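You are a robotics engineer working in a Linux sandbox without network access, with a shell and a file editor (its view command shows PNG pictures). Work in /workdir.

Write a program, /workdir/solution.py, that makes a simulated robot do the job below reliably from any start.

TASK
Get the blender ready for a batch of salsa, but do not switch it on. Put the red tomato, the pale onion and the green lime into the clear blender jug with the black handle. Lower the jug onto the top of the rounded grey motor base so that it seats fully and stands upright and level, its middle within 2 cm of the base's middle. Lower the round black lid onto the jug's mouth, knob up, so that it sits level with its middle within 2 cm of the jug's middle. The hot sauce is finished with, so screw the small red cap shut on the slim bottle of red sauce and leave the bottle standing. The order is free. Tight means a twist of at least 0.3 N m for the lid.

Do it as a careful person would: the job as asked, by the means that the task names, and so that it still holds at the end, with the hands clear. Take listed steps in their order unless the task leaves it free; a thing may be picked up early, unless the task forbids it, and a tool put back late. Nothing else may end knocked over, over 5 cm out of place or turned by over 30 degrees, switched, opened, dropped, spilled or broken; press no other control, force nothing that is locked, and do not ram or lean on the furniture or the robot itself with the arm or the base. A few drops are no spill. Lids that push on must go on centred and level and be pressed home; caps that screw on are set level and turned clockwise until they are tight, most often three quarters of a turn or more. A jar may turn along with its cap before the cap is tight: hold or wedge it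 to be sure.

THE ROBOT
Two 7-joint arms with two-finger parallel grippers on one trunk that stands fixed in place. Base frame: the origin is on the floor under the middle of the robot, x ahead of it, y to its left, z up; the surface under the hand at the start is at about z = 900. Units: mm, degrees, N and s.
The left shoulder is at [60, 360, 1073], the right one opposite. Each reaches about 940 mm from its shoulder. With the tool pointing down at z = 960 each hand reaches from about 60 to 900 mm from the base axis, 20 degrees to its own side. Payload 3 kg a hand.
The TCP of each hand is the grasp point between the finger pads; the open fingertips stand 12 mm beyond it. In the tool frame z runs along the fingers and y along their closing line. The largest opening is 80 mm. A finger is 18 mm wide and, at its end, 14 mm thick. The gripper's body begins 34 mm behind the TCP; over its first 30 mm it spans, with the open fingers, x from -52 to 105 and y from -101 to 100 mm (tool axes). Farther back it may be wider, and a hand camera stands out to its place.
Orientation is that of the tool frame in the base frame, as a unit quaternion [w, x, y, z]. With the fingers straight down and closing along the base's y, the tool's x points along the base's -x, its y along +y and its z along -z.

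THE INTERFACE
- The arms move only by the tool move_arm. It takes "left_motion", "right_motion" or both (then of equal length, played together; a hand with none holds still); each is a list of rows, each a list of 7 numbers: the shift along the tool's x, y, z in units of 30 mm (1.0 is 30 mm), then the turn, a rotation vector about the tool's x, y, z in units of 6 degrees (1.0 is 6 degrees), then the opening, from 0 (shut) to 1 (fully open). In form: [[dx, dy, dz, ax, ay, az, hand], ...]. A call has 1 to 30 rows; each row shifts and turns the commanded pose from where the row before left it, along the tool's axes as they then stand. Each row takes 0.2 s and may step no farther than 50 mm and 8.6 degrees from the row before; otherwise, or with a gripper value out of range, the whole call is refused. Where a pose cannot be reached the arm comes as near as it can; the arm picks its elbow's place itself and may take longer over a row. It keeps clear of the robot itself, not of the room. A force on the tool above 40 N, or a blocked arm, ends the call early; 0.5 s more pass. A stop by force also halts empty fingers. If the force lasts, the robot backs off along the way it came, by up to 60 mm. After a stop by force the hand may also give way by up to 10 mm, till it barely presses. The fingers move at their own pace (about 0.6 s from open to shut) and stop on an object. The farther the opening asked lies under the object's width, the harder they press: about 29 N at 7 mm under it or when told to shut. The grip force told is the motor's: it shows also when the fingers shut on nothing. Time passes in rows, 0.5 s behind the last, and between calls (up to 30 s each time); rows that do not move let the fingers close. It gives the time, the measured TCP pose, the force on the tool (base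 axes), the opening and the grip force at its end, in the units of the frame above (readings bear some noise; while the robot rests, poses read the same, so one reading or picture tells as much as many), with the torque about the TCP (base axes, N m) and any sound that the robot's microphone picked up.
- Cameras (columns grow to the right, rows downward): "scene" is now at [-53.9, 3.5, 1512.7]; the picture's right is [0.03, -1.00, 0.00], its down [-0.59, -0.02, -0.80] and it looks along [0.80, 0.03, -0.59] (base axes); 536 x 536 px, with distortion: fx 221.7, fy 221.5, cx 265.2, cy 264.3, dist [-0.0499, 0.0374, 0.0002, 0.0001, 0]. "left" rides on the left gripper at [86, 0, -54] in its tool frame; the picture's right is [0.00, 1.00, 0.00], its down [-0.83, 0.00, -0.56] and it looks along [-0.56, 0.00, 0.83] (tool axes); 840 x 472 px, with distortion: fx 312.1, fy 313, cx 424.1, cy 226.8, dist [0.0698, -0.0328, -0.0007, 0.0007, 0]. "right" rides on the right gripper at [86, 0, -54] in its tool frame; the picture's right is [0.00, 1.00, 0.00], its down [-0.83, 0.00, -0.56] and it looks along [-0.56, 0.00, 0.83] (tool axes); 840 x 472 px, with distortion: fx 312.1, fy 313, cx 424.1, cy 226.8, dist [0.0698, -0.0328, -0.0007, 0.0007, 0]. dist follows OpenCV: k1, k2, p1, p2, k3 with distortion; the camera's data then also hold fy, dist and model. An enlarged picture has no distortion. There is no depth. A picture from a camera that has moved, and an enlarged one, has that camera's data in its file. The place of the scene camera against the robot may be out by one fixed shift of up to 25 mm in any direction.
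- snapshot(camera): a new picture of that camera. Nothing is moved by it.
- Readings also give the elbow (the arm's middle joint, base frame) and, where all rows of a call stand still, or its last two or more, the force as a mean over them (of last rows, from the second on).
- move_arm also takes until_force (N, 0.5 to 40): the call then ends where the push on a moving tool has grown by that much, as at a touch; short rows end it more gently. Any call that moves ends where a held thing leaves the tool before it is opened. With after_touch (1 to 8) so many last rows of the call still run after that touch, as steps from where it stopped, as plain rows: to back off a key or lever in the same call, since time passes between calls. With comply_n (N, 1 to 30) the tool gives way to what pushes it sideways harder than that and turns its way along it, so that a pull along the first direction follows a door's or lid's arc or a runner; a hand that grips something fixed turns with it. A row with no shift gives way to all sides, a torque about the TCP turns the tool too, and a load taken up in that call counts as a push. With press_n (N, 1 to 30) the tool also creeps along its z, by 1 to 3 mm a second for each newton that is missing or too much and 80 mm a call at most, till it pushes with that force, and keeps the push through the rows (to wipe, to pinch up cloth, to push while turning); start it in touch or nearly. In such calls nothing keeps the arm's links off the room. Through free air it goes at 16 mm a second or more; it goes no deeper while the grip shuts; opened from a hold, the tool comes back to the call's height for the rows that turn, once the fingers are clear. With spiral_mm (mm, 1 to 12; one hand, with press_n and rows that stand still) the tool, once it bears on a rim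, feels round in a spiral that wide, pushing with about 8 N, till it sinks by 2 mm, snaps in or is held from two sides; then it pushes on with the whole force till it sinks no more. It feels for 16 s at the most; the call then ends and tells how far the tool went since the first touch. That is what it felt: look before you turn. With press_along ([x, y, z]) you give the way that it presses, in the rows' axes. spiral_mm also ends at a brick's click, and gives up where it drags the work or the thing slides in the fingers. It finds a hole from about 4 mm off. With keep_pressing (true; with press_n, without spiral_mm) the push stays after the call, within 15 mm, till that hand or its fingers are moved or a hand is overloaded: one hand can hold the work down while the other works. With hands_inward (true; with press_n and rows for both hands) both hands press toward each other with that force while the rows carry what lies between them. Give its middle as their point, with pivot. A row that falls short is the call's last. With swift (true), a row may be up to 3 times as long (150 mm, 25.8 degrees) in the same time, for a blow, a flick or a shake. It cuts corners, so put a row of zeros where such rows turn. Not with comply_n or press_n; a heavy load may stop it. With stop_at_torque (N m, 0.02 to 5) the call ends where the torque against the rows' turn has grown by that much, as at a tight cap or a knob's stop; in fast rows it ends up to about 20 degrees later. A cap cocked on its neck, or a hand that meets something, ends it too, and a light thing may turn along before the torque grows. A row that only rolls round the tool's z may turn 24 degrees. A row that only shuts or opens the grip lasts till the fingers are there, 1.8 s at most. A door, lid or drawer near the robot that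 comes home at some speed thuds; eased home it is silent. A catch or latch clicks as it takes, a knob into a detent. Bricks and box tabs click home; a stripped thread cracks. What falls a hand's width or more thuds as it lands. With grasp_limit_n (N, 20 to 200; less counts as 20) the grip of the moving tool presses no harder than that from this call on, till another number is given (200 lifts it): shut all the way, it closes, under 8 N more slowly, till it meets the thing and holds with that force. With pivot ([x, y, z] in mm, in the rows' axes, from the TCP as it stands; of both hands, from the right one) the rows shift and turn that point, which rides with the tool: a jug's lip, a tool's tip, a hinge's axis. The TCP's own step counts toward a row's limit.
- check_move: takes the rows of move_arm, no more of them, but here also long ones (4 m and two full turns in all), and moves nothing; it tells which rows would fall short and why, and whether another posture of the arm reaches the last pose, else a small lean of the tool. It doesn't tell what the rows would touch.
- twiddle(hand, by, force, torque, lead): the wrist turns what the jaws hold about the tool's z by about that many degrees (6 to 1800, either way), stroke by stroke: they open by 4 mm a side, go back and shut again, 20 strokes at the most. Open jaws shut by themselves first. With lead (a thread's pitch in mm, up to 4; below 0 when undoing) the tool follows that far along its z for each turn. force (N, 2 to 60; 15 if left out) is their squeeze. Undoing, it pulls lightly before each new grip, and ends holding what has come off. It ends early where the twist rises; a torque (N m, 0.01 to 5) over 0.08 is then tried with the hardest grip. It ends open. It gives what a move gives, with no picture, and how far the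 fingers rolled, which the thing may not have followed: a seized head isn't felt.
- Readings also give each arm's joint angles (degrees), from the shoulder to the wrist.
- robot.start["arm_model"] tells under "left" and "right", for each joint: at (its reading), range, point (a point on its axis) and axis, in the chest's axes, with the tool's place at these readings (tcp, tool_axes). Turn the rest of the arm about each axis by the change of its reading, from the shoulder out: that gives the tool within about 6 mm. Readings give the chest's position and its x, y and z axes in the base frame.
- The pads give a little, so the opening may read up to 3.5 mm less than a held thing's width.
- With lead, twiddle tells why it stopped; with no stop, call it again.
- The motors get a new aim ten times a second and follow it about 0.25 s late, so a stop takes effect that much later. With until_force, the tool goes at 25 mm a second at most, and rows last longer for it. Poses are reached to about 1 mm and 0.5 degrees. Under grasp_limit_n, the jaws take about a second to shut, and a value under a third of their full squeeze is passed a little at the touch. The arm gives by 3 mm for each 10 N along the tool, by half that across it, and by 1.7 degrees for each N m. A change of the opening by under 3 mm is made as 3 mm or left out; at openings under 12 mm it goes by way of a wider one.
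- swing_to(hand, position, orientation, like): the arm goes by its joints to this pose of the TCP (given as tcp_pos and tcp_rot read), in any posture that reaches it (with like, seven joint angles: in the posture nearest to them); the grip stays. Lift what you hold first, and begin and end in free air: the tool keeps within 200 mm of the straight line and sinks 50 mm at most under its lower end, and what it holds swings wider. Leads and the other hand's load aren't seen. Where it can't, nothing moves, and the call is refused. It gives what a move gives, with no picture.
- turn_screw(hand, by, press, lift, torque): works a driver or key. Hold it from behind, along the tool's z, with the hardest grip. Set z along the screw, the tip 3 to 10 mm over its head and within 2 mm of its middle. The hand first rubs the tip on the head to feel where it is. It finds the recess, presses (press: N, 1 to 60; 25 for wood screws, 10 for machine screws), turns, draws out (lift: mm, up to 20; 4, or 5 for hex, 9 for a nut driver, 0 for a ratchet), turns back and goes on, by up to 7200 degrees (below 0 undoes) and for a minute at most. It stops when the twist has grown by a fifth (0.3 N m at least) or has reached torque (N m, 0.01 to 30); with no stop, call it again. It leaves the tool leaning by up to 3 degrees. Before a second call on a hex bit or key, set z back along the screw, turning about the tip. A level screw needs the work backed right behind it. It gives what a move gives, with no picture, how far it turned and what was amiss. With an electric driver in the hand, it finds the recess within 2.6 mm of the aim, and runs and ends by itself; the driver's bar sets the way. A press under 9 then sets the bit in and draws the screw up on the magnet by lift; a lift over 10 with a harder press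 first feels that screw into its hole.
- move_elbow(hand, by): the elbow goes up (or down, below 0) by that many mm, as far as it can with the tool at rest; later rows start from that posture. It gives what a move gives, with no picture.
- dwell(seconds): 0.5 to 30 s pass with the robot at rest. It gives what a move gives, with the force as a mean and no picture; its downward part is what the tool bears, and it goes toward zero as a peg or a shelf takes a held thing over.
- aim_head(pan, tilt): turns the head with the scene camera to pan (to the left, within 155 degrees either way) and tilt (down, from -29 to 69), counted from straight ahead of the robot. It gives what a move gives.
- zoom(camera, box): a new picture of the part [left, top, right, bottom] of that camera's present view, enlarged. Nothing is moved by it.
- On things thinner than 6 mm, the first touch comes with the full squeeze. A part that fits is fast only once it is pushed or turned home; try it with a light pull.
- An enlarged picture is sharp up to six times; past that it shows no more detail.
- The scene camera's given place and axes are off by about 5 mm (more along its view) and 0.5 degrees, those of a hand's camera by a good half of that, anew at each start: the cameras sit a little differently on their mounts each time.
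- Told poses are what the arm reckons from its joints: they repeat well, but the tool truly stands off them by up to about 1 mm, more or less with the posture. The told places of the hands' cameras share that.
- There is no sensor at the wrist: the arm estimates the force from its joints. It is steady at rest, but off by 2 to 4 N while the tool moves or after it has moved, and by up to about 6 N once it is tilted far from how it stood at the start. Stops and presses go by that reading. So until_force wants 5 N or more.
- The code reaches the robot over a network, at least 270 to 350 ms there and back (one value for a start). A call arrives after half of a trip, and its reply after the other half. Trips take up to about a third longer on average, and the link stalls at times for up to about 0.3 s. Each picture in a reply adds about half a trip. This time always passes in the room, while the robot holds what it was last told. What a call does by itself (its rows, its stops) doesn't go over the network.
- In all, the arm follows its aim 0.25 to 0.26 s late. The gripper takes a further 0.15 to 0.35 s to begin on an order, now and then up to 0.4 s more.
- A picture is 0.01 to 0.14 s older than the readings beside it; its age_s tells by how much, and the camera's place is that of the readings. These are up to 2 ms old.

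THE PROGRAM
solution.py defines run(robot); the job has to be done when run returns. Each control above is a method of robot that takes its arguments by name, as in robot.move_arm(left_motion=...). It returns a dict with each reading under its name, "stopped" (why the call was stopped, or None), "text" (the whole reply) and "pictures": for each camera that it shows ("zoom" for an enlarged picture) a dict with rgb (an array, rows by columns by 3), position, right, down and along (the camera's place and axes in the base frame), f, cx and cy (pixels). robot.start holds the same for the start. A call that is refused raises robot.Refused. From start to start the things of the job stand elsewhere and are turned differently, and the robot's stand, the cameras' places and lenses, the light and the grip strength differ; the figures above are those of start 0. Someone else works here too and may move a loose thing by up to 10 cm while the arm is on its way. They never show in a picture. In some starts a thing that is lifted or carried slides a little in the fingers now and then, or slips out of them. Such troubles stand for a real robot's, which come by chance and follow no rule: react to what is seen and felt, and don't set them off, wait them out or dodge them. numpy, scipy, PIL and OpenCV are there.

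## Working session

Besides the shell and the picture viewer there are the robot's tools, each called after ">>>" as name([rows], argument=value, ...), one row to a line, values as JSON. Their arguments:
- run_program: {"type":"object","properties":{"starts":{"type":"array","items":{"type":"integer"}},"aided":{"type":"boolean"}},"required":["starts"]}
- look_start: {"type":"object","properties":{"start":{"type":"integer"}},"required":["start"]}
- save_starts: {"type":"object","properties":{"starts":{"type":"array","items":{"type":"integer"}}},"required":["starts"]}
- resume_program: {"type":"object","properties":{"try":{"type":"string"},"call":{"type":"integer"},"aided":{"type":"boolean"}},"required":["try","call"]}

Start 0 reads:
clock: 0.0
left_tcp_pos: [390.9, 126.7, 1414.8]
left_tcp_rot: [-0.001, 0.0, 1.0, 0.0]
left_ft_force: [0.0, 0.0, 0.0]
left_wrist_torque: [0.0, 0.0, 0.0]
left_opening: 79.9
left_grip_force: 0.2
left_joint angles: [28.0, -15.9, 5.3, 83.4, 1.6, 112.5, 33.7]
left_elbow: [50.2, 357.2, 1399.0]
right_tcp_pos: [428.8, -226.7, 1400.0]
right_tcp_rot: [0.0, 0.0, 1.0, 0.0]
right_ft_force: [0.0, 0.0, 0.0]
right_wrist_torque: [0.0, 0.0, 0.0]
right_opening: 79.9
right_grip_force: 0.0
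right_joint angles: [6.6, -20.0, 9.2, 89.6, 3.3, 110.1, 16.5]
right_elbow: [26.9, -350.1, 1398.0]
chest position: [0.1, -0.2, 1073.1]
chest axes: [[1.0, 0.0, 0.0], [0.0, 1.0, 0.0], [0.0, 0.0, 1.0]]
head pan, tilt: [1.8, 36.5]
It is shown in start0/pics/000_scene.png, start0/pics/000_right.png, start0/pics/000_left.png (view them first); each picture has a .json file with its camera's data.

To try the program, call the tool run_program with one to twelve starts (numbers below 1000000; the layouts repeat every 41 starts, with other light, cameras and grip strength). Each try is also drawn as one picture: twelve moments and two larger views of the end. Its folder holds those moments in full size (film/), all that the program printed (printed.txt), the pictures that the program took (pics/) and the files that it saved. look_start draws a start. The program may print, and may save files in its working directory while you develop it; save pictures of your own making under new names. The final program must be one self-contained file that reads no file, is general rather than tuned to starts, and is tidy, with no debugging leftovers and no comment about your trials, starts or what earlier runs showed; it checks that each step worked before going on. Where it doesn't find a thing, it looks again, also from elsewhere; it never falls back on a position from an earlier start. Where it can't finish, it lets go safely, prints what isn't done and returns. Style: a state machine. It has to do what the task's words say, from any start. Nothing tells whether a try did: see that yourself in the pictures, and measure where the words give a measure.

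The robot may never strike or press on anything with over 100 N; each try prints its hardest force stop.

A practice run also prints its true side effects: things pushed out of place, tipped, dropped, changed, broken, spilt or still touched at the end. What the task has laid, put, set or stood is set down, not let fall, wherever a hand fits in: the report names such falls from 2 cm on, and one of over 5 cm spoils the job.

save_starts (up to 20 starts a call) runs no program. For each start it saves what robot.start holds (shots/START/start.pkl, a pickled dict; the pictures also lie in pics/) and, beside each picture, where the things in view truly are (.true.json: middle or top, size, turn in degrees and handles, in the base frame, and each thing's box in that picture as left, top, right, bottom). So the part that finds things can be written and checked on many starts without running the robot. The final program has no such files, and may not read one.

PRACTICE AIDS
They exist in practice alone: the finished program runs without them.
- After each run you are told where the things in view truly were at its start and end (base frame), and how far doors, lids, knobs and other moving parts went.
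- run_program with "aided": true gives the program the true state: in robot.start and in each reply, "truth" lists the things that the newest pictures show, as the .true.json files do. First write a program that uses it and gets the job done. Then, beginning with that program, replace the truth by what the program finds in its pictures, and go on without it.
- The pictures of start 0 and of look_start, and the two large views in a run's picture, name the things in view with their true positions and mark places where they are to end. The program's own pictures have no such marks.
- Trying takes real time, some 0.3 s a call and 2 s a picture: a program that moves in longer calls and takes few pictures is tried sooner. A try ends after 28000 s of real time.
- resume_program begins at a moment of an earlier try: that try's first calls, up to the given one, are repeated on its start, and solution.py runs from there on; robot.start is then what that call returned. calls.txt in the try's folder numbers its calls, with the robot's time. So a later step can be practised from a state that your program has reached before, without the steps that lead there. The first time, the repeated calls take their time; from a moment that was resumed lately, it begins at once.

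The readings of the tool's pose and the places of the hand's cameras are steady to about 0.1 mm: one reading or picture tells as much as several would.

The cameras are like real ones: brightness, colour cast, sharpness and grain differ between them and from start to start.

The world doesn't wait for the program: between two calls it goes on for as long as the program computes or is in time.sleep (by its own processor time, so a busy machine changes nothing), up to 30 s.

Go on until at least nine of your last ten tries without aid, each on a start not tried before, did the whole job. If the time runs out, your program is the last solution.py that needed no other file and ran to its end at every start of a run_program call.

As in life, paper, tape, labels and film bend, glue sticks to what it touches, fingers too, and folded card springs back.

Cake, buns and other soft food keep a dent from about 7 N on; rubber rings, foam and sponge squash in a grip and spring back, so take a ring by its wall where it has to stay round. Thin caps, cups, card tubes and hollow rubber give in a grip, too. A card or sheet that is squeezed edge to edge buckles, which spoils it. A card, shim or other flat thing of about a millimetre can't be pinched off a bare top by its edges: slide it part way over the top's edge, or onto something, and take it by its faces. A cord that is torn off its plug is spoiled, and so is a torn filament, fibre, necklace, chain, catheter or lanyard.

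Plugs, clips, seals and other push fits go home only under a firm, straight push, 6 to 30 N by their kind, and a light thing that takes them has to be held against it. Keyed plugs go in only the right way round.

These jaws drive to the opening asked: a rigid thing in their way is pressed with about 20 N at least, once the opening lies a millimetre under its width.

```bash
cd /workdir; ls -laR . | head -50; nproc; free -g; python3 -V; pip list 2>/dev/null | head -60
```

```text
.:
total 16
drwxr-xr-x  4 agent agent 4096 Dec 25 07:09 .
drwxr-xr-x 22 root  root  4096 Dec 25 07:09 ..
drwxr-xr-x  2 agent agent 4096 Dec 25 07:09 pics
drwxr-xr-x  3 agent agent 4096 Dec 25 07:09 start0

./pics:
total 8
drwxr-xr-x 2 agent agent 4096 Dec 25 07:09 .
drwxr-xr-x 4 agent agent 4096 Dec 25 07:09 ..

./start0:
total 12
drwxr-xr-x 3 agent agent 4096 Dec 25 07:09 .
drwxr-xr-x 4 agent agent 4096 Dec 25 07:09 ..
drwxr-xr-x 2 agent agent 4096 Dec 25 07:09 pics

./start0/pics:
total 1328
drwxr-xr-x 2 agent agent   4096 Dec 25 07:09 .
drwxr-xr-x 3 agent agent   4096 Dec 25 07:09 ..
-rw-r--r-- 1 agent agent    270 Jan  1  1970 000_left.json
-rw-r--r-- 1 agent agent 536644 Jan  1  1970 000_left.png
-rw-r--r-- 1 agent agent    273 Jan  1  1970 000_right.json
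-rw-r--r-- 1 agent agent 466480 Jan  1  1970 000_right.png
-rw-r--r-- 1 agent agent    271 Jan  1  1970 000_scene.json
-rw-r--r-- 1 agent agent 329464 Jan  1  1970 000_scene.png
2
               total        used        free      shared  buff/cache   available
Mem:               3           0           3           0           0           3
Swap:              0           0           0
Python 3.13.15
```

View /workdir/start0/pics/000_scene.png

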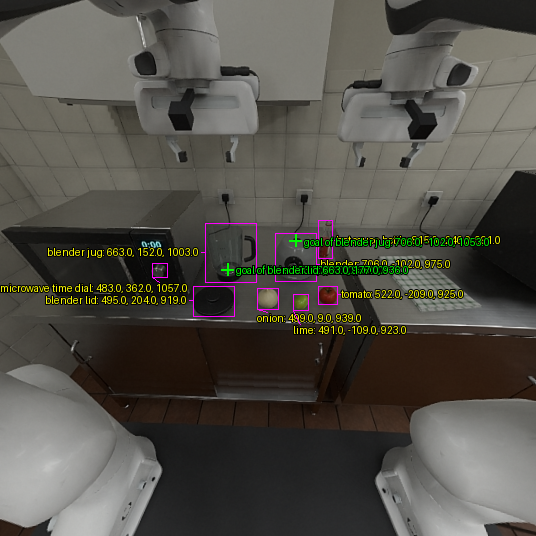

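View /workdir/start0/pics/000_right.png

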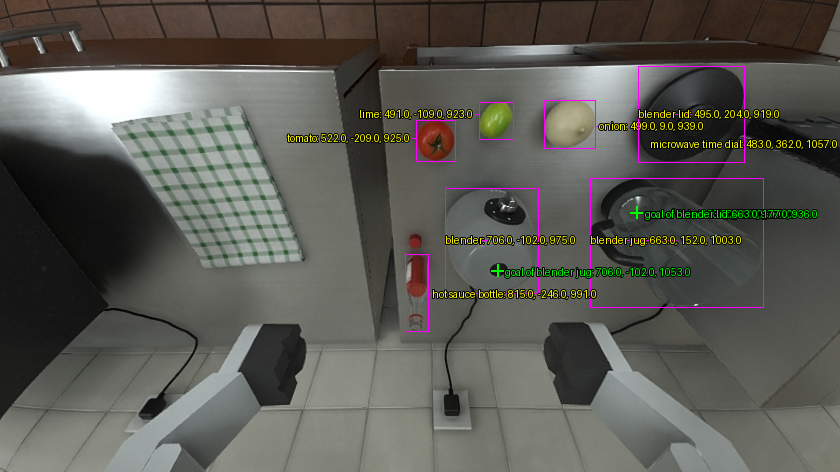

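View /workdir/start0/pics/000_left.png

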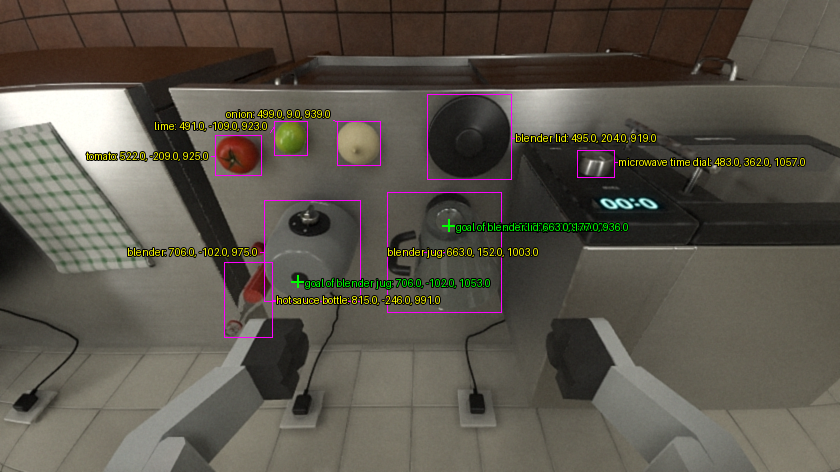

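>>> save_starts(starts=[0,1,2,3,4,5,6,7,8,9,10,11,12,13,14,15,16,17,18,19])

```text
shots/0: start.pkl, pics/000_scene.true.json, pics/000_right.true.json, pics/000_left.true.json
shots/1: start.pkl, pics/000_scene.true.json, pics/000_right.true.json, pics/000_left.true.json
shots/2: start.pkl, pics/000_scene.true.json, pics/000_right.true.json, pics/000_left.true.json
shots/3: start.pkl, pics/000_scene.true.json, pics/000_right.true.json, pics/000_left.true.json
shots/4: start.pkl, pics/000_scene.true.json, pics/000_right.true.json, pics/000_left.true.json
shots/5: start.pkl, pics/000_scene.true.json, pics/000_right.true.json, pics/000_left.true.json
shots/6: start.pkl, pics/000_scene.true.json, pics/000_right.true.json, pics/000_left.true.json
shots/7: start.pkl, pics/000_scene.true.json, pics/000_right.true.json, pics/000_left.true.json
shots/8: start.pkl, pics/000_scene.true.json, pics/000_right.true.json, pics/000_left.true.json
shots/9: start.pkl, pics/000_scene.true.json, pics/000_right.true.json, pics/000_left.true.json
shots/10: start.pkl, pics/000_scene.true.json, pics/000_right.true.json, pics/000_left.true.json
shots/11: start.pkl, pics/000_scene.true.json, pics/000_right.true.json, pics/000_left.true.json
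shots/12: start.pkl, pics/000_scene.true.json, pics/000_right.true.json, pics/000_left.true.json
shots/13: start.pkl, pics/000_scene.true.json, pics/000_right.true.json, pics/000_left.true.json
shots/14: start.pkl, pics/000_scene.true.json, pics/000_right.true.json, pics/000_left.true.json
shots/15: start.pkl, pics/000_scene.true.json, pics/000_right.true.json, pics/000_left.true.json
shots/16: start.pkl, pics/000_scene.true.json, pics/000_right.true.json, pics/000_left.true.json
shots/17: start.pkl, pics/000_scene.true.json, pics/000_right.true.json, pics/000_left.true.json
shots/18: start.pkl, pics/000_scene.true.json, pics/000_right.true.json, pics/000_left.true.json
shots/19: start.pkl, pics/000_scene.true.json, pics/000_right.true.json, pics/000_left.true.json
```

```bash
cd /workdir; cat start0/pics/*.json; python3 -c "
import numpy, scipy, cv2, PIL
print(numpy.__version__, scipy.__version__, cv2.__version__, PIL.__version__)
import pkgutil
print([m.name for m in pkgutil.iter_modules() if 'site-packages' in str(m.module_finder)])
"; which gcc g++ cc; df -h /workdir
```

```text
{"position": [304.3, 126.8, 1467.9], "right": [0.0006, 1.0, 0.0], "down": [0.8274, -0.0005, 0.5617], "along": [0.5617, -0.0004, -0.8274], "f": 312.1, "cx": 424.1, "cy": 226.8, "fy": 313.0, "dist": [0.0698, -0.0328, -0.0007, 0.0007, 0], "model": "radial", "age_s": 0.031}{"position": [342.3, -226.4, 1455.0], "right": [0.0006, 1.0, -0.0004], "down": [0.8265, -0.0002, 0.563], "along": [0.563, -0.0006, -0.8265], "f": 312.1, "cx": 424.1, "cy": 226.8, "fy": 313.0, "dist": [0.0698, -0.0328, -0.0007, 0.0007, 0], "model": "radial", "age_s": 0.021}{"position": [-53.9, 3.5, 1512.7], "right": [0.0311, -0.9995, 0.0], "down": [-0.5939, -0.0185, -0.8043], "along": [0.8039, 0.025, -0.5942], "f": 221.7, "cx":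 265.2, "cy": 264.3, "fy": 221.5, "dist": [-0.0499, 0.0374, 0.0002, 0.0001, 0], "model": "radial", "age_s": 0.032}2.3.5 1.16.1 4.12.0 12.3.0
['OpenGL', 'PIL', 'absl', 'etils', 'fsspec', 'glfw', 'importlib_resources', 'mujoco', 'numpy', 'scipy', 'typing_extensions', 'zipp']
Filesystem      Size  Used Avail Use% Mounted on
/dev/vda        252G  1.4G   80G   2% /which: no gcc in (/usr/local/sbin:/usr/local/bin:/usr/sbin:/usr/bin:/sbin:/bin)
which: no g++ in (/usr/local/sbin:/usr/local/bin:/usr/sbin:/usr/bin:/sbin:/bin)
which: no cc in (/usr/local/sbin:/usr/local/bin:/usr/sbin:/usr/bin:/sbin:/bin)
```

>>> save_starts(starts=[20,21,22,23,24,25,26,27,28,29,30,31,32,33,34,35,36,37,38,39])

```text
shots/20: start.pkl, pics/000_scene.true.json, pics/000_right.true.json, pics/000_left.true.json
shots/21: start.pkl, pics/000_scene.true.json, pics/000_right.true.json, pics/000_left.true.json
shots/22: start.pkl, pics/000_scene.true.json, pics/000_right.true.json, pics/000_left.true.json
shots/23: start.pkl, pics/000_scene.true.json, pics/000_right.true.json, pics/000_left.true.json
shots/24: start.pkl, pics/000_scene.true.json, pics/000_right.true.json, pics/000_left.true.json
shots/25: start.pkl, pics/000_scene.true.json, pics/000_right.true.json, pics/000_left.true.json
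shots/26: start.pkl, pics/000_scene.true.json, pics/000_right.true.json, pics/000_left.true.json
shots/27: start.pkl, pics/000_scene.true.json, pics/000_right.true.json, pics/000_left.true.json
shots/28: start.pkl, pics/000_scene.true.json, pics/000_right.true.json, pics/000_left.true.json
shots/29: start.pkl, pics/000_scene.true.json, pics/000_right.true.json, pics/000_left.true.json
shots/30: start.pkl, pics/000_scene.true.json, pics/000_right.true.json, pics/000_left.true.json
shots/31: start.pkl, pics/000_scene.true.json, pics/000_right.true.json, pics/000_left.true.json
shots/32: start.pkl, pics/000_scene.true.json, pics/000_right.true.json, pics/000_left.true.json
shots/33: start.pkl, pics/000_scene.true.json, pics/000_right.true.json, pics/000_left.true.json
shots/34: start.pkl, pics/000_scene.true.json, pics/000_right.true.json, pics/000_left.true.json
shots/35: start.pkl, pics/000_scene.true.json, pics/000_right.true.json, pics/000_left.true.json
shots/36: start.pkl, pics/000_scene.true.json, pics/000_right.true.json, pics/000_left.true.json
shots/37: start.pkl, pics/000_scene.true.json, pics/000_right.true.json, pics/000_left.true.json
shots/38: start.pkl, pics/000_scene.true.json, pics/000_right.true.json, pics/000_left.true.json
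shots/39: start.pkl, pics/000_scene.true.json, pics/000_right.true.json, pics/000_left.true.json
```

```bash
cd /workdir; ls -R shots/0; cat shots/0/pics/000_right.true.json; echo; python3 -c "
import pickle
d=pickle.load(open('shots/0/start.pkl','rb'))
for k,v in d.items():
    if k=='pictures':
        for kk,vv in v.items():
            print(kk,{a:(b.shape if hasattr(b,'shape') and b.ndim>1 else b) for a,b in vv.items()})
    else: print(k,':',v)
"
```

```text
shots/0:
pics
start.pkl

shots/0/pics:
000_left.json
000_left.png
000_left.true.json
000_right.json
000_right.png
000_right.true.json
000_scene.json
000_scene.png
000_scene.true.json
{"time_s": 0.0, "things": [{"name": "tomato", "centre": [522.0, -209.0, 925.0], "size": [66.0, 66.0, 50.0], "yaw": 128.0, "tilt": 0, "foot_top_z": [900.0, 950.0], "box": [416, 120, 455, 161]}, {"name": "blender jug", "centre": [663.0, 152.0, 1003.0], "size": [190.0, 136.0, 205.0], "yaw": -90.0, "tilt": 0, "foot_top_z": [900.0, 1105.0], "handles": [[663.0, 69.0, 1027.0]], "box": [590, 178, 763, 307]}, {"name": "onion", "centre": [499.0, 9.0, 939.0], "size": [74.0, 74.0, 78.0], "yaw": -109.0, "tilt": 0, "foot_top_z": [900.0, 978.0], "box": [544, 100, 595, 148]}, {"name": "lime", "centre": [491.0, -109.0, 923.0], "size": [59.0, 48.0, 46.0], "yaw": -28.0, "tilt": 0, "foot_top_z": [900.0, 946.0], "box": [479, 102, 513, 139]}, {"name": "blender", "centre": [706.0, -102.0, 975.0], "size": [170.0, 170.0, 150.0], "yaw": -101.0, "tilt": 0, "foot_top_z": [900.0, 1050.0], "box": [445, 188, 538, 293]}, {"name": "blender lid", "centre": [495.0, 204.0, 919.0], "size": [148.0, 144.0, 39.0], "yaw": 97.0, "tilt": 0, "foot_top_z": [900.0, 939.0], "handles": [[495.0, 204.0, 933.0]], "box": [638, 66, 744, 162]}, {"name": "hot sauce bottle", "centre":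 [815.0, -246.0, 991.0], "size": [46.0, 46.0, 183.0], "yaw": 56.0, "tilt": 0, "foot_top_z": [900.0, 1083.0], "box": [405, 254, 428, 331]}, {"name": "microwave time dial", "centre": [483.0, 362.0, 1057.0], "handles": [[480.0, 362.0, 1057.0]], "moves": "turns", "axis": [1.0, 0.0, 0.0], "pivot": [494.0, 362.0, 1057.0], "now": 0.0, "shut_open": [0.0, 330.0], "box": [855, 127, 898, 156]}]}
stopped : None
text : clock: 0.0
left_tcp_pos: [390.9, 126.7, 1414.8]
left_tcp_rot: [-0.001, 0.0, 1.0, 0.0]
left_ft_force: [0.0, 0.0, 0.0]
left_wrist_torque: [0.0, 0.0, 0.0]
left_opening: 79.9
left_grip_force: 0.2
left_joint angles: [28.0, -15.9, 5.3, 83.4, 1.6, 112.5, 33.7]
left_elbow: [50.2, 357.2, 1399.0]
right_tcp_pos: [428.8, -226.7, 1400.0]
right_tcp_rot: [0.0, 0.0, 1.0, 0.0]
right_ft_force: [0.0, 0.0, 0.0]
right_wrist_torque: [0.0, 0.0, 0.0]
right_opening: 79.9
right_grip_force: 0.0
right_joint angles: [6.6, -20.0, 9.2, 89.6, 3.3, 110.1, 16.5]
right_elbow: [26.9, -350.1, 1398.0]
chest position: [0.1, -0.2, 1073.1]
chest axes: [[1.0, 0.0, 0.0], [0.0, 1.0, 0.0], [0.0, 0.0, 1.0]]
head pan, tilt: [1.8, 36.5]
clock : 0.0
left_tcp_pos : [390.9, 126.7, 1414.8]
left_tcp_rot : [-0.001, 0.0, 1.0, 0.0]
left_ft_force : [0.0, 0.0, 0.0]
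left_wrist_torque : [0.0, 0.0, 0.0]
left_opening : 79.9
left_grip_force : 0.2
left_joint angles : [28.0, -15.9, 5.3, 83.4, 1.6, 112.5, 33.7]
left_elbow : [50.2, 357.2, 1399.0]
right_tcp_pos : [428.8, -226.7, 1400.0]
right_tcp_rot : [0.0, 0.0, 1.0, 0.0]
right_ft_force : [0.0, 0.0, 0.0]
right_wrist_torque : [0.0, 0.0, 0.0]
right_opening : 79.9
right_grip_force : 0.0
right_joint angles : [6.6, -20.0, 9.2, 89.6, 3.3, 110.1, 16.5]
right_elbow : [26.9, -350.1, 1398.0]
chest position : [0.1, -0.2, 1073.1]
chest axes : [[1.0, 0.0, 0.0], [0.0, 1.0, 0.0], [0.0, 0.0, 1.0]]
head pan, tilt : [1.8, 36.5]
scene {'position': array([ -53.9,    3.5, 1512.7]), 'right': array([ 0.0311, -0.9995,  0.    ]), 'down': array([-0.5939, -0.0185, -0.8043]), 'along': array([ 0.8039,  0.025 , -0.5942]), 'f': 221.7, 'cx': 265.2, 'cy': 264.3, 'fy': 221.5, 'dist': array([-0.0499,  0.0374,  0.0002,  0.0001,  0.    ]), 'model': 'radial', 'age_s': 0.032, 'rgb': (536, 536, 3)}
right {'position': array([ 342.3, -226.4, 1455. ]), 'right': array([ 6.e-04,  1.e+00, -4.e-04]), 'down': array([ 8.265e-01, -2.000e-04,  5.630e-01]), 'along': array([ 5.630e-01, -6.000e-04, -8.265e-01]), 'f': 312.1, 'cx': 424.1, 'cy': 226.8, 'fy': 313.0, 'dist': array([ 0.0698, -0.0328, -0.0007,  0.0007,  0.    ]), 'model': 'radial', 'age_s': 0.021, 'rgb': (472, 840, 3)}
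left {'position': array([ 304.3,  126.8, 1467.9]), 'right': array([6.e-04, 1.e+00, 0.e+00]), 'down': array([ 8.274e-01, -5.000e-04,  5.617e-01]), 'along': array([ 5.617e-01, -4.000e-04, -8.274e-01]), 'f': 312.1, 'cx': 424.1, 'cy': 226.8, 'fy': 313.0, 'dist': array([ 0.0698, -0.0328, -0.0007,  0.0007,  0.    ]), 'model': 'radial', 'age_s': 0.031, 'rgb': (472, 840, 3)}
arm_model : {'left': {'at': [27.96, -15.87, 5.32, 83.39, 1.6, 112.5, 33.72], 'range': [[-164.0, 164.0], [-99.0, 99.0], [-164.0, 164.0], [6.0, 174.0], [-164.0, 164.0], [-33.0, 179.0], [-209.0, 119.0]], 'point': [[60.0, 360.0, 0.0], [60.0, 360.0, 0.0], [-16.3, 400.5, 304.0], [49.9, 356.7, 326.4], [317.9, 175.4, 549.1], [317.9, 175.4, 549.1], [390.9, 126.6, 441.9]], 'axis': [[0.0, 0.0, -1.0], [0.4689, 0.8833, 0.0], [0.2415, -0.1282, -0.9619], [0.5457, 0.8376, 0.0254], [-0.7693, 0.5127, -0.3812], [0.5547, 0.832, -0.0004], [0.0015, -0.0005, 1.0]], 'slides': [False, False, False, False, False, False, False], 'tcp': [390.8, 126.7, 341.9], 'tool_axes': [[-1.0, -0.0004, 0.0015], [-0.0004, 1.0, 0.0005], [-0.0015, 0.0005, -1.0]]}, 'right': {'at': [6.64, -19.97, 9.22, 89.59, 3.34, 110.12, 16.46], 'range': [[-164.0, 164.0], [-99.0, 99.0], [-164.0, 164.0], [6.0, 174.0], [-164.0, 164.0], [-33.0, 179.0], [-209.0, 119.0]], 'point': [[60.0, -360.0, 0.0], [60.0, -360.0, 0.0], [-47.2, -372.5, 297.0], [27.3, -350.5, 324.8], [344.6, -251.7, 534.2], [344.6, -251.7, 534.2], [429.0, -226.8, 427.1]], 'axis': [[0.0, 0.0, 1.0], [-0.1157, 0.9933, 0.0], [-0.3392, -0.0395, 0.9399], [-0.2638, 0.963, -0.0547], [0.9005, 0.2662, 0.3438], [-0.2834, 0.959, -0.0001], [-0.0002, -0.0001, -1.0]], 'slides': [False, False, False, False, False, False, False], 'tcp': [428.9, -226.8, 327.1], 'tool_axes': [[-1.0, -0.0001, 0.0002], [-0.0001, 1.0, -0.0001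], [-0.0002, -0.0001, -1.0]]}}
```

>>> save_starts(starts=[40,41,42,43,44,45,46,47,48,49,50,51,52,53,54,55,56,57,58,59])

```text
shots/40: start.pkl, pics/000_scene.true.json, pics/000_right.true.json, pics/000_left.true.json
shots/41: start.pkl, pics/000_scene.true.json, pics/000_right.true.json, pics/000_left.true.json
shots/42: start.pkl, pics/000_scene.true.json, pics/000_right.true.json, pics/000_left.true.json
shots/43: start.pkl, pics/000_scene.true.json, pics/000_right.true.json, pics/000_left.true.json
shots/44: start.pkl, pics/000_scene.true.json, pics/000_right.true.json, pics/000_left.true.json
shots/45: start.pkl, pics/000_scene.true.json, pics/000_right.true.json, pics/000_left.true.json
shots/46: start.pkl, pics/000_scene.true.json, pics/000_right.true.json, pics/000_left.true.json
shots/47: start.pkl, pics/000_scene.true.json, pics/000_right.true.json, pics/000_left.true.json
shots/48: start.pkl, pics/000_scene.true.json, pics/000_right.true.json, pics/000_left.true.json
shots/49: start.pkl, pics/000_scene.true.json, pics/000_right.true.json, pics/000_left.true.json
shots/50: start.pkl, pics/000_scene.true.json, pics/000_right.true.json, pics/000_left.true.json
shots/51: start.pkl, pics/000_scene.true.json, pics/000_right.true.json, pics/000_left.true.json
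shots/52: start.pkl, pics/000_scene.true.json, pics/000_right.true.json, pics/000_left.true.json
shots/53: start.pkl, pics/000_scene.true.json, pics/000_right.true.json, pics/000_left.true.json
shots/54: start.pkl, pics/000_scene.true.json, pics/000_right.true.json, pics/000_left.true.json
shots/55: start.pkl, pics/000_scene.true.json, pics/000_right.true.json, pics/000_left.true.json
shots/56: start.pkl, pics/000_scene.true.json, pics/000_right.true.json, pics/000_left.true.json
shots/57: start.pkl, pics/000_scene.true.json, pics/000_right.true.json, pics/000_left.true.json
shots/58: start.pkl, pics/000_scene.true.json, pics/000_right.true.json, pics/000_left.true.json
shots/59: start.pkl, pics/000_scene.true.json, pics/000_right.true.json, pics/000_left.true.json
```

```bash
cd /workdir; mkdir -p dev v; cat > dev/summ.py <<'E'
import json,pickle,glob,sys
import numpy as np
def truth(s):
    T={}
    for c in ['scene','left','right']:
        for t in json.load(open(f'/workdir/shots/{s}/pics/000_{c}.true.json'))['things']:
            T.setdefault(t['name'],t)
    return T
if __name__=='__main__':
  for s in range(40):
    d=pickle.load(open(f'shots/{s}/start.pkl','rb'))
    T=truth(s)
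    print('==',s,d['left_tcp_pos'],d['right_tcp_pos'],d['chest position'],d['head pan, tilt'])
    for k,t in T.items():
        print('   ',k,t['centre'],t.get('size'),t.get('yaw'),t.get('foot_top_z'),t.get('handles',''))
E
python3 dev/summ.py | head -230
```

```text
== 0 [390.9, 126.7, 1414.8] [428.8, -226.7, 1400.0] [0.1, -0.2, 1073.1] [1.8, 36.5]
    tomato [522.0, -209.0, 925.0] [66.0, 66.0, 50.0] 128.0 [900.0, 950.0] 
    blender jug [663.0, 152.0, 1003.0] [190.0, 136.0, 205.0] -90.0 [900.0, 1105.0] [[663.0, 69.0, 1027.0]]
    onion [499.0, 9.0, 939.0] [74.0, 74.0, 78.0] -109.0 [900.0, 978.0] 
    lime [491.0, -109.0, 923.0] [59.0, 48.0, 46.0] -28.0 [900.0, 946.0] 
    blender [706.0, -102.0, 975.0] [170.0, 170.0, 150.0] -101.0 [900.0, 1050.0] 
    blender lid [495.0, 204.0, 919.0] [148.0, 144.0, 39.0] 97.0 [900.0, 939.0] [[495.0, 204.0, 933.0]]
    hot sauce bottle [815.0, -246.0, 991.0] [46.0, 46.0, 183.0] 56.0 [900.0, 1083.0] 
    microwave time dial [483.0, 362.0, 1057.0] None None None [[480.0, 362.0, 1057.0]]
== 1 [398.2, 100.1, 1389.7] [536.5, -224.1, 1364.1] [-0.0, 0.0, 1073.1] [-3.1, 37.9]
    tomato [425.0, -241.0, 925.0] [66.0, 66.0, 50.0] -66.0 [900.0, 950.0] 
    blender jug [797.0, 130.0, 1003.0] [190.0, 136.0, 205.0] -90.0 [900.0, 1105.0] [[797.0, 47.0, 1027.0]]
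    onion [404.0, -11.0, 939.0] [74.0, 74.0, 78.0] -176.0 [900.0, 978.0] 
    lime [478.0, -122.0, 923.0] [59.0, 48.0, 46.0] 122.0 [900.0, 946.0] 
    blender [620.0, -90.0, 975.0] [170.0, 170.0, 150.0] -90.0 [900.0, 1050.0] 
    blender lid [514.0, 198.0, 919.0] [148.0, 144.0, 39.0] 134.0 [900.0, 939.0] [[514.0, 198.0, 933.0]]
    hot sauce bottle [597.0, -217.0, 991.0] [46.0, 46.0, 183.0] -92.0 [900.0, 1083.0] 
    blender drive [620.0, -90.0, 1046.0] None None None 
    blender speed dial [527.0, -90.0, 985.0] None None None [[528.0, -90.0, 985.0]]
    microwave time dial [433.0, 361.0, 1057.0] None None None [[430.0, 361.0, 1057.0]]
== 2 [448.5, 185.7, 1387.6] [543.2, -252.9, 1331.2] [-0.1, 0.0, 1073.0] [-4.8, 35.1]
    tomato [458.0, -250.0, 925.0] [66.0, 66.0, 50.0] 164.0 [900.0, 950.0] 
    blender jug [864.0, 96.0, 1003.0] [190.0, 136.0, 205.0] -90.0 [900.0, 1105.0] [[864.0, 13.0, 1027.0]]
    onion [455.0, 1.0, 939.0] [74.0, 74.0, 78.0] -18.0 [900.0, 978.0] 
    lime [464.0, -118.0, 923.0] [59.0, 48.0, 46.0] -161.0 [900.0, 946.0] 
    blender [643.0, -15.0, 975.0] [170.0, 170.0, 150.0] -172.0 [900.0, 1050.0] 
    blender lid [690.0, 227.0, 919.0] [148.0, 144.0, 39.0] 74.0 [900.0, 939.0] [[690.0, 227.0, 933.0]]
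    hot sauce bottle [656.0, -225.0, 991.0] [46.0, 46.0, 183.0] 105.0 [900.0, 1083.0] 
    microwave time dial [483.0, 362.0, 1057.0] None None None [[480.0, 362.0, 1057.0]]
    blender drive [643.0, -15.0, 1046.0] None None None 
== 3 [445.7, 192.0, 1385.4] [497.7, -209.9, 1387.2] [-0.2, -0.1, 1073.1] [-9.1, 39.5]
    tomato [522.0, -309.0, 925.0] [66.0, 66.0, 50.0] 118.0 [900.0, 950.0] 
    blender jug [755.0, 132.0, 1003.0] [190.0, 136.0, 205.0] -90.0 [900.0, 1105.0] [[755.0, 49.0, 1027.0]]
    onion [466.0, -51.0, 939.0] [74.0, 74.0, 78.0] -173.0 [900.0, 978.0] 
    lime [558.0, -6.0, 923.0] [59.0, 48.0, 46.0] -8.0 [900.0, 946.0] 
    blender [715.0, -138.0, 975.0] [170.0, 170.0, 150.0] -78.0 [900.0, 1050.0] 
    blender lid [539.0, 177.0, 919.0] [148.0, 144.0, 39.0] 118.0 [900.0, 939.0] [[539.0, 177.0, 933.0]]
    hot sauce bottle [510.0, -179.0, 991.0] [46.0, 46.0, 183.0] 79.0 [900.0, 1083.0] 
    microwave time dial [483.0, 311.0, 1057.0] None None None [[480.0, 311.0, 1057.0]]
    blender drive [715.0, -138.0, 1046.0] None None None 
    blender speed dial [624.0, -158.0, 985.0] None None None [[625.0, -158.0, 985.0]]
    microwave start button [492.0, 289.0, 949.0] None None None [[490.0, 289.0, 949.0]]
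== 4 [479.9, 227.1, 1335.8] [445.2, -192.4, 1367.6] [-0.1, 0.1, 1072.8] [-2.4, 36.5]
    tomato [544.0, -231.0, 925.0] [66.0, 66.0, 50.0] -29.0 [900.0, 950.0] 
    blender jug [633.0, 187.0, 1003.0] [190.0, 136.0, 205.0] -90.0 [900.0, 1105.0] [[633.0, 104.0, 1027.0]]
    onion [444.0, 58.0, 939.0] [74.0, 74.0, 78.0] 157.0 [900.0, 978.0] 
    lime [469.0, -58.0, 923.0] [59.0, 48.0, 46.0] -149.0 [900.0, 946.0] 
    blender [726.0, -57.0, 975.0] [170.0, 170.0, 150.0] -82.0 [900.0, 1050.0] 
    blender lid [454.0, 204.0, 919.0] [148.0, 144.0, 39.0] 176.0 [900.0, 939.0] [[454.0, 204.0, 933.0]]
    hot sauce bottle [565.0, -119.0, 991.0] [46.0, 46.0, 183.0] -120.0 [900.0, 1083.0] 
    microwave time dial [433.0, 362.0, 1057.0] None None None [[430.0, 362.0, 1057.0]]
    microwave start button [442.0, 340.0, 949.0] None None None [[440.0, 340.0, 949.0]]
    microwave stop button [442.0, 384.0, 949.0] None None None [[440.0, 384.0, 949.0]]
    blender speed dial [634.0, -69.0, 985.0] None None None [[635.0, -69.0, 985.0]]
    blender drive [726.0, -57.0, 1046.0] None None None 
== 5 [461.0, 151.0, 1367.8] [552.5, -197.7, 1339.1] [-0.0, -0.1, 1072.9] [5.8, 34.6]
    tomato [402.0, -164.0, 925.0] [66.0, 66.0, 50.0] -137.0 [900.0, 950.0] 
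    blender jug [865.0, 87.0, 1003.0] [190.0, 136.0, 205.0] -90.0 [900.0, 1105.0] [[865.0, 4.0, 1027.0]]
    onion [438.0, 109.0, 939.0] [74.0, 74.0, 78.0] 127.0 [900.0, 978.0] 
    lime [401.0, -26.0, 923.0] [59.0, 48.0, 46.0] -130.0 [900.0, 946.0] 
    blender [660.0, 100.0, 975.0] [170.0, 170.0, 150.0] -9.0 [900.0, 1050.0] 
    blender lid [462.0, 276.0, 919.0] [148.0, 144.0, 39.0] 77.0 [900.0, 939.0] [[462.0, 276.0, 933.0]]
    hot sauce bottle [530.0, -223.0, 991.0] [46.0, 46.0, 183.0] -3.0 [900.0, 1083.0] 
    blender drive [660.0, 100.0, 1046.0] None None None 
    microwave time dial [433.0, 411.0, 1057.0] None None None [[430.0, 411.0, 1057.0]]
    blender speed dial [645.0, 9.0, 985.0] None None None [[645.0, 10.0, 985.0]]
== 6 [463.2, 144.8, 1330.9] [558.8, -334.9, 1361.6] [-0.0, 0.0, 1073.0] [-3.1, 43.1]
    tomato [449.0, -232.0, 925.0] [66.0, 66.0, 50.0] -123.0 [900.0, 950.0] 
    blender jug [746.0, 134.0, 1003.0] [190.0, 136.0, 205.0] -90.0 [900.0, 1105.0] [[746.0, 51.0, 1027.0]]
    onion [522.0, -3.0, 939.0] [74.0, 74.0, 78.0] -179.0 [900.0, 978.0] 
    lime [566.0, -140.0, 923.0] [59.0, 48.0, 46.0] 123.0 [900.0, 946.0] 
    blender [754.0, -132.0, 975.0] [170.0, 170.0, 150.0] -169.0 [900.0, 1050.0] 
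    blender lid [460.0, 150.0, 919.0] [148.0, 144.0, 39.0] 35.0 [900.0, 939.0] [[460.0, 150.0, 933.0]]
    hot sauce bottle [557.0, -285.0, 991.0] [46.0, 46.0, 183.0] 133.0 [900.0, 1083.0] 
    microwave time dial [433.0, 311.0, 1057.0] None None None [[430.0, 311.0, 1057.0]]
    microwave start button [442.0, 289.0, 949.0] None None None [[440.0, 289.0, 949.0]]
    blender drive [754.0, -132.0, 1046.0] None None None 
    microwave stop button [442.0, 333.0, 949.0] None None None [[440.0, 333.0, 949.0]]
== 7 [449.0, 183.4, 1374.0] [452.7, -174.6, 1353.3] [0.0, 0.2, 1072.9] [4.5, 41.3]
    tomato [403.0, -207.0, 925.0] [66.0, 66.0, 50.0] 93.0 [900.0, 950.0] 
    blender jug [649.0, 238.0, 1003.0] [190.0, 136.0, 205.0] -90.0 [900.0, 1105.0] [[649.0, 155.0, 1027.0]]
    onion [466.0, 58.0, 939.0] [74.0, 74.0, 78.0] 14.0 [900.0, 978.0] 
    lime [479.0, -180.0, 923.0] [59.0, 48.0, 46.0] -79.0 [900.0, 946.0] 
    blender [644.0, -57.0, 975.0] [170.0, 170.0, 150.0] 28.0 [900.0, 1050.0] 
    blender lid [457.0, 264.0, 919.0] [148.0, 144.0, 39.0] 75.0 [900.0, 939.0] [[457.0, 264.0, 933.0]]
    hot sauce bottle [807.0, -170.0, 991.0] [46.0, 46.0, 183.0] -125.0 [900.0, 1083.0] 
    blender drive [644.0, -57.0, 1046.0] None None None 
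    microwave time dial [433.0, 412.0, 1057.0] None None None [[430.0, 412.0, 1057.0]]
    blender speed dial [688.0, -139.0, 985.0] None None None [[688.0, -138.0, 985.0]]
== 8 [467.9, 129.4, 1333.3] [437.9, -209.3, 1413.6] [0.2, 0.2, 1073.0] [3.4, 33.8]
    tomato [536.0, -189.0, 925.0] [66.0, 66.0, 50.0] 171.0 [900.0, 950.0] 
    blender jug [830.0, 194.0, 1003.0] [190.0, 136.0, 205.0] -90.0 [900.0, 1105.0] [[830.0, 111.0, 1027.0]]
    onion [551.0, -7.0, 939.0] [74.0, 74.0, 78.0] -130.0 [900.0, 978.0] 
    lime [627.0, -137.0, 923.0] [59.0, 48.0, 46.0] -42.0 [900.0, 946.0] 
    blender [821.0, -92.0, 975.0] [170.0, 170.0, 150.0] -108.0 [900.0, 1050.0] 
    blender lid [554.0, 186.0, 919.0] [148.0, 144.0, 39.0] 14.0 [900.0, 939.0] [[554.0, 186.0, 933.0]]
    hot sauce bottle [711.0, -257.0, 991.0] [46.0, 46.0, 183.0] 142.0 [900.0, 1083.0] 
    microwave time dial [533.0, 362.0, 1057.0] None None None [[530.0, 362.0, 1057.0]]
    microwave start button [542.0, 340.0, 949.0] None None None [[540.0, 340.0, 949.0]]
== 9 [476.5, 87.5, 1328.9] [428.1, -322.5, 1334.7] [-0.1, 0.2, 1073.0] [-5.4, 40.3]
    tomato [520.0, -314.0, 925.0] [66.0, 66.0, 50.0] 90.0 [900.0, 950.0] 
    blender jug [681.0, 138.0, 1003.0] [190.0, 136.0, 205.0] -90.0 [900.0, 1105.0] [[681.0, 55.0, 1027.0]]
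    onion [429.0, -55.0, 939.0] [74.0, 74.0, 78.0] -81.0 [900.0, 978.0] 
    lime [446.0, -176.0, 923.0] [59.0, 48.0, 46.0] -168.0 [900.0, 946.0] 
    blender [615.0, -158.0, 975.0] [170.0, 170.0, 150.0] -74.0 [900.0, 1050.0] 
    blender lid [525.0, 137.0, 919.0] [148.0, 144.0, 39.0] 1.0 [900.0, 939.0] [[525.0, 137.0, 933.0]]
    hot sauce bottle [597.0, -316.0, 991.0] [46.0, 46.0, 183.0] 61.0 [900.0, 1083.0] 
    microwave time dial [433.0, 311.0, 1057.0] None None None [[430.0, 311.0, 1057.0]]
    blender drive [615.0, -158.0, 1046.0] None None None 
    blender speed dial [526.0, -184.0, 985.0] None None None [[527.0, -183.0, 985.0]]
    microwave start button [442.0, 289.0, 949.0] None None None [[440.0, 289.0, 949.0]]
== 10 [395.2, 110.8, 1418.2] [532.1, -249.5, 1327.8] [-0.1, 0.2, 1073.0] [3.6, 37.7]
    tomato [496.0, -238.0, 925.0] [66.0, 66.0, 50.0] 163.0 [900.0, 950.0] 
    blender jug [692.0, 118.0, 1003.0] [190.0, 136.0, 205.0] -90.0 [900.0, 1105.0] [[692.0, 35.0, 1027.0]]
    onion [490.0, -20.0, 939.0] [74.0, 74.0, 78.0] -90.0 [900.0, 978.0] 
    lime [505.0, -149.0, 923.0] [59.0, 48.0, 46.0] 162.0 [900.0, 946.0] 
    blender [670.0, -140.0, 975.0] [170.0, 170.0, 150.0] -90.0 [900.0, 1050.0] 
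    blender lid [531.0, 158.0, 919.0] [148.0, 144.0, 39.0] 178.0 [900.0, 939.0] [[531.0, 158.0, 933.0]]
    hot sauce bottle [693.0, -303.0, 991.0] [46.0, 46.0, 183.0] 163.0 [900.0, 1083.0] 
    blender drive [670.0, -140.0, 1046.0] None None None 
    blender speed dial [577.0, -140.0, 985.0] None None None [[578.0, -140.0, 985.0]]
    microwave time dial [483.0, 312.0, 1057.0] None None None [[480.0, 312.0, 1057.0]]
== 11 [451.6, 178.0, 1348.4] [530.1, -239.1, 1345.3] [-0.0, -0.1, 1073.1] [7.3, 41.6]
    tomato [567.0, -238.0, 925.0] [66.0, 66.0, 50.0] -74.0 [900.0, 950.0] 
    blender jug [755.0, 136.0, 1003.0] [190.0, 136.0, 205.0] -90.0 [900.0, 1105.0] [[755.0, 53.0, 1027.0]]
    onion [476.0, 27.0, 939.0] [74.0, 74.0, 78.0] -7.0 [900.0, 978.0] 
    lime [442.0, -118.0, 923.0] [59.0, 48.0, 46.0] -64.0 [900.0, 946.0] 
    blender [781.0, -70.0, 975.0] [170.0, 170.0, 150.0] -180.0 [900.0, 1050.0] 
    blender lid [482.0, 215.0, 919.0] [148.0, 144.0, 39.0] 1.0 [900.0, 939.0] [[482.0, 215.0, 933.0]]
    hot sauce bottle [631.0, -119.0, 991.0] [46.0, 46.0, 183.0] -57.0 [900.0, 1083.0] 
    microwave time dial [433.0, 362.0, 1057.0] None None None [[430.0, 362.0, 1057.0]]
    blender drive [781.0, -70.0, 1046.0] None None None 
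    microwave start button [442.0, 340.0, 949.0] None None None [[440.0, 340.0, 949.0]]
    microwave stop button [442.0, 384.0, 949.0] None None None [[440.0, 384.0, 949.0]]
== 12 [503.6, 227.9, 1389.6] [423.0, -237.7, 1387.7] [-0.0, 0.1, 1072.8] [3.4, 36.4]
    tomato [397.0, -169.0, 925.0] [66.0, 66.0, 50.0] 168.0 [900.0, 950.0] 
    blender jug [854.0, 121.0, 1003.0] [190.0, 136.0, 205.0] -90.0 [900.0, 1105.0] [[854.0, 38.0, 1027.0]]
    onion [398.0, 99.0, 939.0] [74.0, 74.0, 78.0] 3.0 [900.0, 978.0] 
    lime [402.0, -74.0, 923.0] [59.0, 48.0, 46.0] -93.0 [900.0, 946.0] 
    blender [587.0, -67.0, 975.0] [170.0, 170.0, 150.0] 3.0 [900.0, 1050.0] 
    blender lid [471.0, 272.0, 919.0] [148.0, 144.0, 39.0] -86.0 [900.0, 939.0] [[471.0, 272.0, 933.0]]
    hot sauce bottle [564.0, -215.0, 991.0] [46.0, 46.0, 183.0] 99.0 [900.0, 1083.0] 
    microwave time dial [433.0, 412.0, 1057.0] None None None [[430.0, 412.0, 1057.0]]
    blender drive [587.0, -67.0, 1046.0] None None None 
    blender speed dial [592.0, -159.0, 985.0] None None None [[592.0, -158.0, 985.0]]
== 13 [454.9, 168.3, 1394.8] [551.0, -271.6, 1321.6] [-0.1, -0.1, 1072.8] [-2.5, 35.8]
    tomato [536.0, -237.0, 925.0] [66.0, 66.0, 50.0] -177.0 [900.0, 950.0] 
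    blender jug [912.0, 37.0, 1003.0] [190.0, 136.0, 205.0] -90.0 [900.0, 1105.0] [[912.0, -46.0, 1027.0]]
    onion [511.0, -12.0, 939.0] [74.0, 74.0, 78.0] 64.0 [900.0, 978.0] 
    lime [471.0, -126.0, 923.0] [59.0, 48.0, 46.0] 30.0 [900.0, 946.0] 
    blender [701.0, -59.0, 975.0] [170.0, 170.0, 150.0] 128.0 [900.0, 1050.0] 
    blender lid [568.0, 226.0, 919.0] [148.0, 144.0, 39.0] 64.0 [900.0, 939.0] [[568.0, 226.0, 933.0]]
    hot sauce bottle [635.0, -234.0, 991.0] [46.0, 46.0, 183.0] 66.0 [900.0, 1083.0] 
    blender drive [701.0, -59.0, 1046.0] None None None 
    microwave time dial [483.0, 361.0, 1057.0] None None None [[480.0, 361.0, 1057.0]]
== 14 [451.5, 176.6, 1375.8] [569.4, -340.8, 1349.3] [0.1, -0.1, 1072.8] [1.0, 37.3]
    tomato [421.0, -267.0, 925.0] [66.0, 66.0, 50.0] 40.0 [900.0, 950.0] 
    blender jug [821.0, 118.0, 1003.0] [190.0, 136.0, 205.0] -90.0 [900.0, 1105.0] [[821.0, 35.0, 1027.0]]
    onion [591.0, 93.0, 939.0] [74.0, 74.0, 78.0] 108.0 [900.0, 978.0] 
    lime [409.0, 3.0, 923.0] [59.0, 48.0, 46.0] 83.0 [900.0, 946.0] 
    blender [592.0, -89.0, 975.0] [170.0, 170.0, 150.0] -26.0 [900.0, 1050.0] 
    blender lid [425.0, 214.0, 919.0] [148.0, 144.0, 39.0] -94.0 [900.0, 939.0] [[425.0, 214.0, 933.0]]
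    hot sauce bottle [640.0, -278.0, 991.0] [46.0, 46.0, 183.0] -79.0 [900.0, 1083.0] 
    microwave time dial [433.0, 361.0, 1057.0] None None None [[430.0, 361.0, 1057.0]]
    blender drive [592.0, -89.0, 1046.0] None None None 
    blender speed dial [551.0, -172.0, 985.0] None None None [[552.0, -171.0, 985.0]]
== 15 [461.4, 151.3, 1342.7] [413.6, -252.6, 1419.2] [-0.0, 0.3, 1072.8] [-3.3, 41.1]
    tomato [397.0, -219.0, 925.0] [66.0, 66.0, 50.0] -73.0 [900.0, 950.0] 
    blender jug [658.0, 138.0, 1003.0] [190.0, 136.0, 205.0] -90.0 [900.0, 1105.0] [[658.0, 55.0, 1027.0]]
    onion [458.0, -38.0, 939.0] [74.0, 74.0, 78.0] -5.0 [900.0, 978.0] 
    lime [485.0, -164.0, 923.0] [59.0, 48.0, 46.0] -94.0 [900.0, 946.0] 
    blender [701.0, -106.0, 975.0] [170.0, 170.0, 150.0] 29.0 [900.0, 1050.0] 
    blender lid [468.0, 111.0, 919.0] [148.0, 144.0, 39.0] -6.0 [900.0, 939.0] [[468.0, 111.0, 933.0]]
    hot sauce bottle [547.0, -291.0, 991.0] [46.0, 46.0, 183.0] 11.0 [900.0, 1083.0] 
    microwave time dial [433.0, 312.0, 1057.0] None None None [[430.0, 312.0, 1057.0]]
    microwave start button [442.0, 290.0, 949.0] None None None [[440.0, 290.0, 949.0]]
    microwave stop button [442.0, 334.0, 949.0] None None None [[440.0, 334.0, 949.0]]
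== 16 [518.1, 186.3, 1317.6] [423.1, -237.3, 1373.6] [0.1, 0.2, 1072.9] [-3.0, 38.3]
    tomato [575.0, -165.0, 925.0] [66.0, 66.0, 50.0] 119.0 [900.0, 950.0] 
    blender jug [769.0, 138.0, 1003.0] [190.0, 136.0, 205.0] -90.0 [900.0, 1105.0] [[769.0, 55.0, 1027.0]]
    onion [589.0, 45.0, 939.0] [74.0, 74.0, 78.0] -99.0 [900.0, 978.0] 
    lime [575.0, -51.0, 923.0] [59.0, 48.0, 46.0] -1.0 [900.0, 946.0] 
    blender [733.0, -131.0, 975.0] [170.0, 170.0, 150.0] -178.0 [900.0, 1050.0] 
    blender lid [423.0, 167.0, 919.0] [148.0, 144.0, 39.0] -2.0 [900.0, 939.0] [[423.0, 167.0, 933.0]]
    hot sauce bottle [465.0, -247.0, 991.0] [46.0, 46.0, 183.0] -113.0 [900.0, 1083.0] 
    microwave time dial [433.0, 362.0, 1057.0] None None None [[430.0, 362.0, 1057.0]]
    microwave start button [442.0, 340.0, 949.0] None None None [[440.0, 340.0, 949.0]]
    microwave stop button [442.0, 384.0, 949.0] None None None [[440.0, 384.0, 949.0]]
== 17 [500.6, 168.1, 1355.4] [424.8, -234.5, 1389.6] [0.0, 0.0, 1073.0] [-3.2, 42.6]
    tomato [485.0, -294.0, 925.0] [66.0, 66.0, 50.0] -173.0 [900.0, 950.0] 
    blender jug [657.0, 137.0, 1003.0] [190.0, 136.0, 205.0] -90.0 [900.0, 1105.0] [[657.0, 54.0, 1027.0]]
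    onion [451.0, -49.0, 939.0] [74.0, 74.0, 78.0] -61.0 [900.0, 978.0] 
    lime [412.0, -171.0, 923.0] [59.0, 48.0, 46.0] 126.0 [900.0, 946.0] 
    blender [732.0, -164.0, 975.0] [170.0, 170.0, 150.0] -167.0 [900.0, 1050.0] 
    blender lid [467.0, 159.0, 919.0] [148.0, 144.0, 39.0] 158.0 [900.0, 939.0] [[467.0, 159.0, 933.0]]
    hot sauce bottle [497.0, -164.0, 991.0] [46.0, 46.0, 183.0] -130.0 [900.0, 1083.0] 
    microwave time dial [433.0, 311.0, 1057.0] None None None [[430.0, 311.0, 1057.0]]
    microwave start button [442.0, 289.0, 949.0] None None None [[440.0, 289.0, 949.0]]
    microwave stop button [442.0, 333.0, 949.0] None None None [[440.0, 333.0, 949.0]]
== 18 [465.9, 137.0, 1345.4] [422.1, -239.1, 1371.1] [-0.1, 0.1, 1073.1] [-4.2, 31.9]
    tomato [408.0, -180.0, 925.0] [66.0, 66.0, 50.0] -40.0 [900.0, 950.0] 
    blender jug [645.0, 75.0, 1003.0] [190.0, 136.0, 205.0] -90.0 [900.0, 1105.0] [[645.0, -8.0, 1027.0]]
    onion [621.0, -99.0, 939.0] [74.0, 74.0, 78.0] 106.0 [900.0, 978.0] 
    lime [457.0, -73.0, 923.0] [59.0, 48.0, 46.0] 102.0 [900.0, 946.0] 
    blender [851.0, -26.0, 975.0] [170.0, 170.0, 150.0] 39.0 [900.0, 1050.0] 
    blender lid [471.0, 225.0, 919.0] [148.0, 144.0, 39.0] 88.0 [900.0, 939.0] [[471.0, 225.0, 933.0]]
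    hot sauce bottle [638.0, -251.0, 991.0] [46.0, 46.0, 183.0] -14.0 [900.0, 1083.0] 
    microwave time dial [433.0, 362.0, 1057.0] None None None [[430.0, 362.0, 1057.0]]
    microwave start button [442.0, 340.0, 949.0] None None None [[440.0, 340.0, 949.0]]
== 19 [452.9, 174.2, 1341.8] [498.1, -236.0, 1353.1] [0.1, 0.0, 1073.0] [-2.7, 33.7]
    tomato [458.0, -147.0, 925.0] [66.0, 66.0, 50.0] -17.0 [900.0, 950.0] 
    blender jug [760.0, 195.0, 1003.0] [190.0, 136.0, 205.0] -90.0 [900.0, 1105.0] [[760.0, 112.0, 1027.0]]
    onion [571.0, -19.0, 939.0] [74.0, 74.0, 78.0] -156.0 [900.0, 978.0] 
    lime [456.0, -8.0, 923.0] [59.0, 48.0, 46.0] -126.0 [900.0, 946.0] 
    blender [810.0, -36.0, 975.0] [170.0, 170.0, 150.0] 176.0 [900.0, 1050.0] 
    blender lid [482.0, 231.0, 919.0] [148.0, 144.0, 39.0] 94.0 [900.0, 939.0] [[482.0, 231.0, 933.0]]
    hot sauce bottle [599.0, -169.0, 991.0] [46.0, 46.0, 183.0] 57.0 [900.0, 1083.0] 
    microwave time dial [483.0, 411.0, 1057.0] None None None [[480.0, 411.0, 1057.0]]
    microwave start button [492.0, 389.0, 949.0] None None None [[490.0, 389.0, 949.0]]
== 20 [511.6, 324.0, 1381.5] [462.1, -147.4, 1381.8] [0.0, -0.0, 1073.0] [9.4, 40.7]
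    tomato [451.0, -173.0, 925.0] [66.0, 66.0, 50.0] 5.0 [900.0, 950.0] 
    blender jug [795.0, 233.0, 1003.0] [190.0, 136.0, 205.0] -90.0 [900.0, 1105.0] [[795.0, 150.0, 1027.0]]
    onion [394.0, 140.0, 939.0] [74.0, 74.0, 78.0] 155.0 [900.0, 978.0] 
    lime [409.0, 7.0, 923.0] [59.0, 48.0, 46.0] 9.0 [900.0, 946.0] 
    blender [678.0, -29.0, 975.0] [170.0, 170.0, 150.0] -91.0 [900.0, 1050.0] 
    blender lid [431.0, 319.0, 919.0] [148.0, 144.0, 39.0] 87.0 [900.0, 939.0] [[431.0, 319.0, 933.0]]
    hot sauce bottle [493.0, -27.0, 991.0] [46.0, 46.0, 183.0] -23.0 [900.0, 1083.0] 
    microwave time dial [383.0, 462.0, 1057.0] None None None [[380.0, 462.0, 1057.0]]
    blender drive [678.0, -29.0, 1046.0] None None None 
    blender speed dial [585.0, -28.0, 985.0] None None None [[586.0, -28.0, 985.0]]Traceback (most recent call last):
  File "/workdir/dev/summ.py", line 15, in <module>
    print('   ',k,t['centre'],t.get('size'),t.get('yaw'),t.get('foot_top_z'),t.get('handles',''))
    ~~~~~^^^^^^^^^^^^^^^^^^^^^^^^^^^^^^^^^^^^^^^^^^^^^^^^^^^^^^^^^^^^^^^^^^^^^^^^^^^^^^^^^^^^^^^^
BrokenPipeError: [Errno 32] Broken pipe
```

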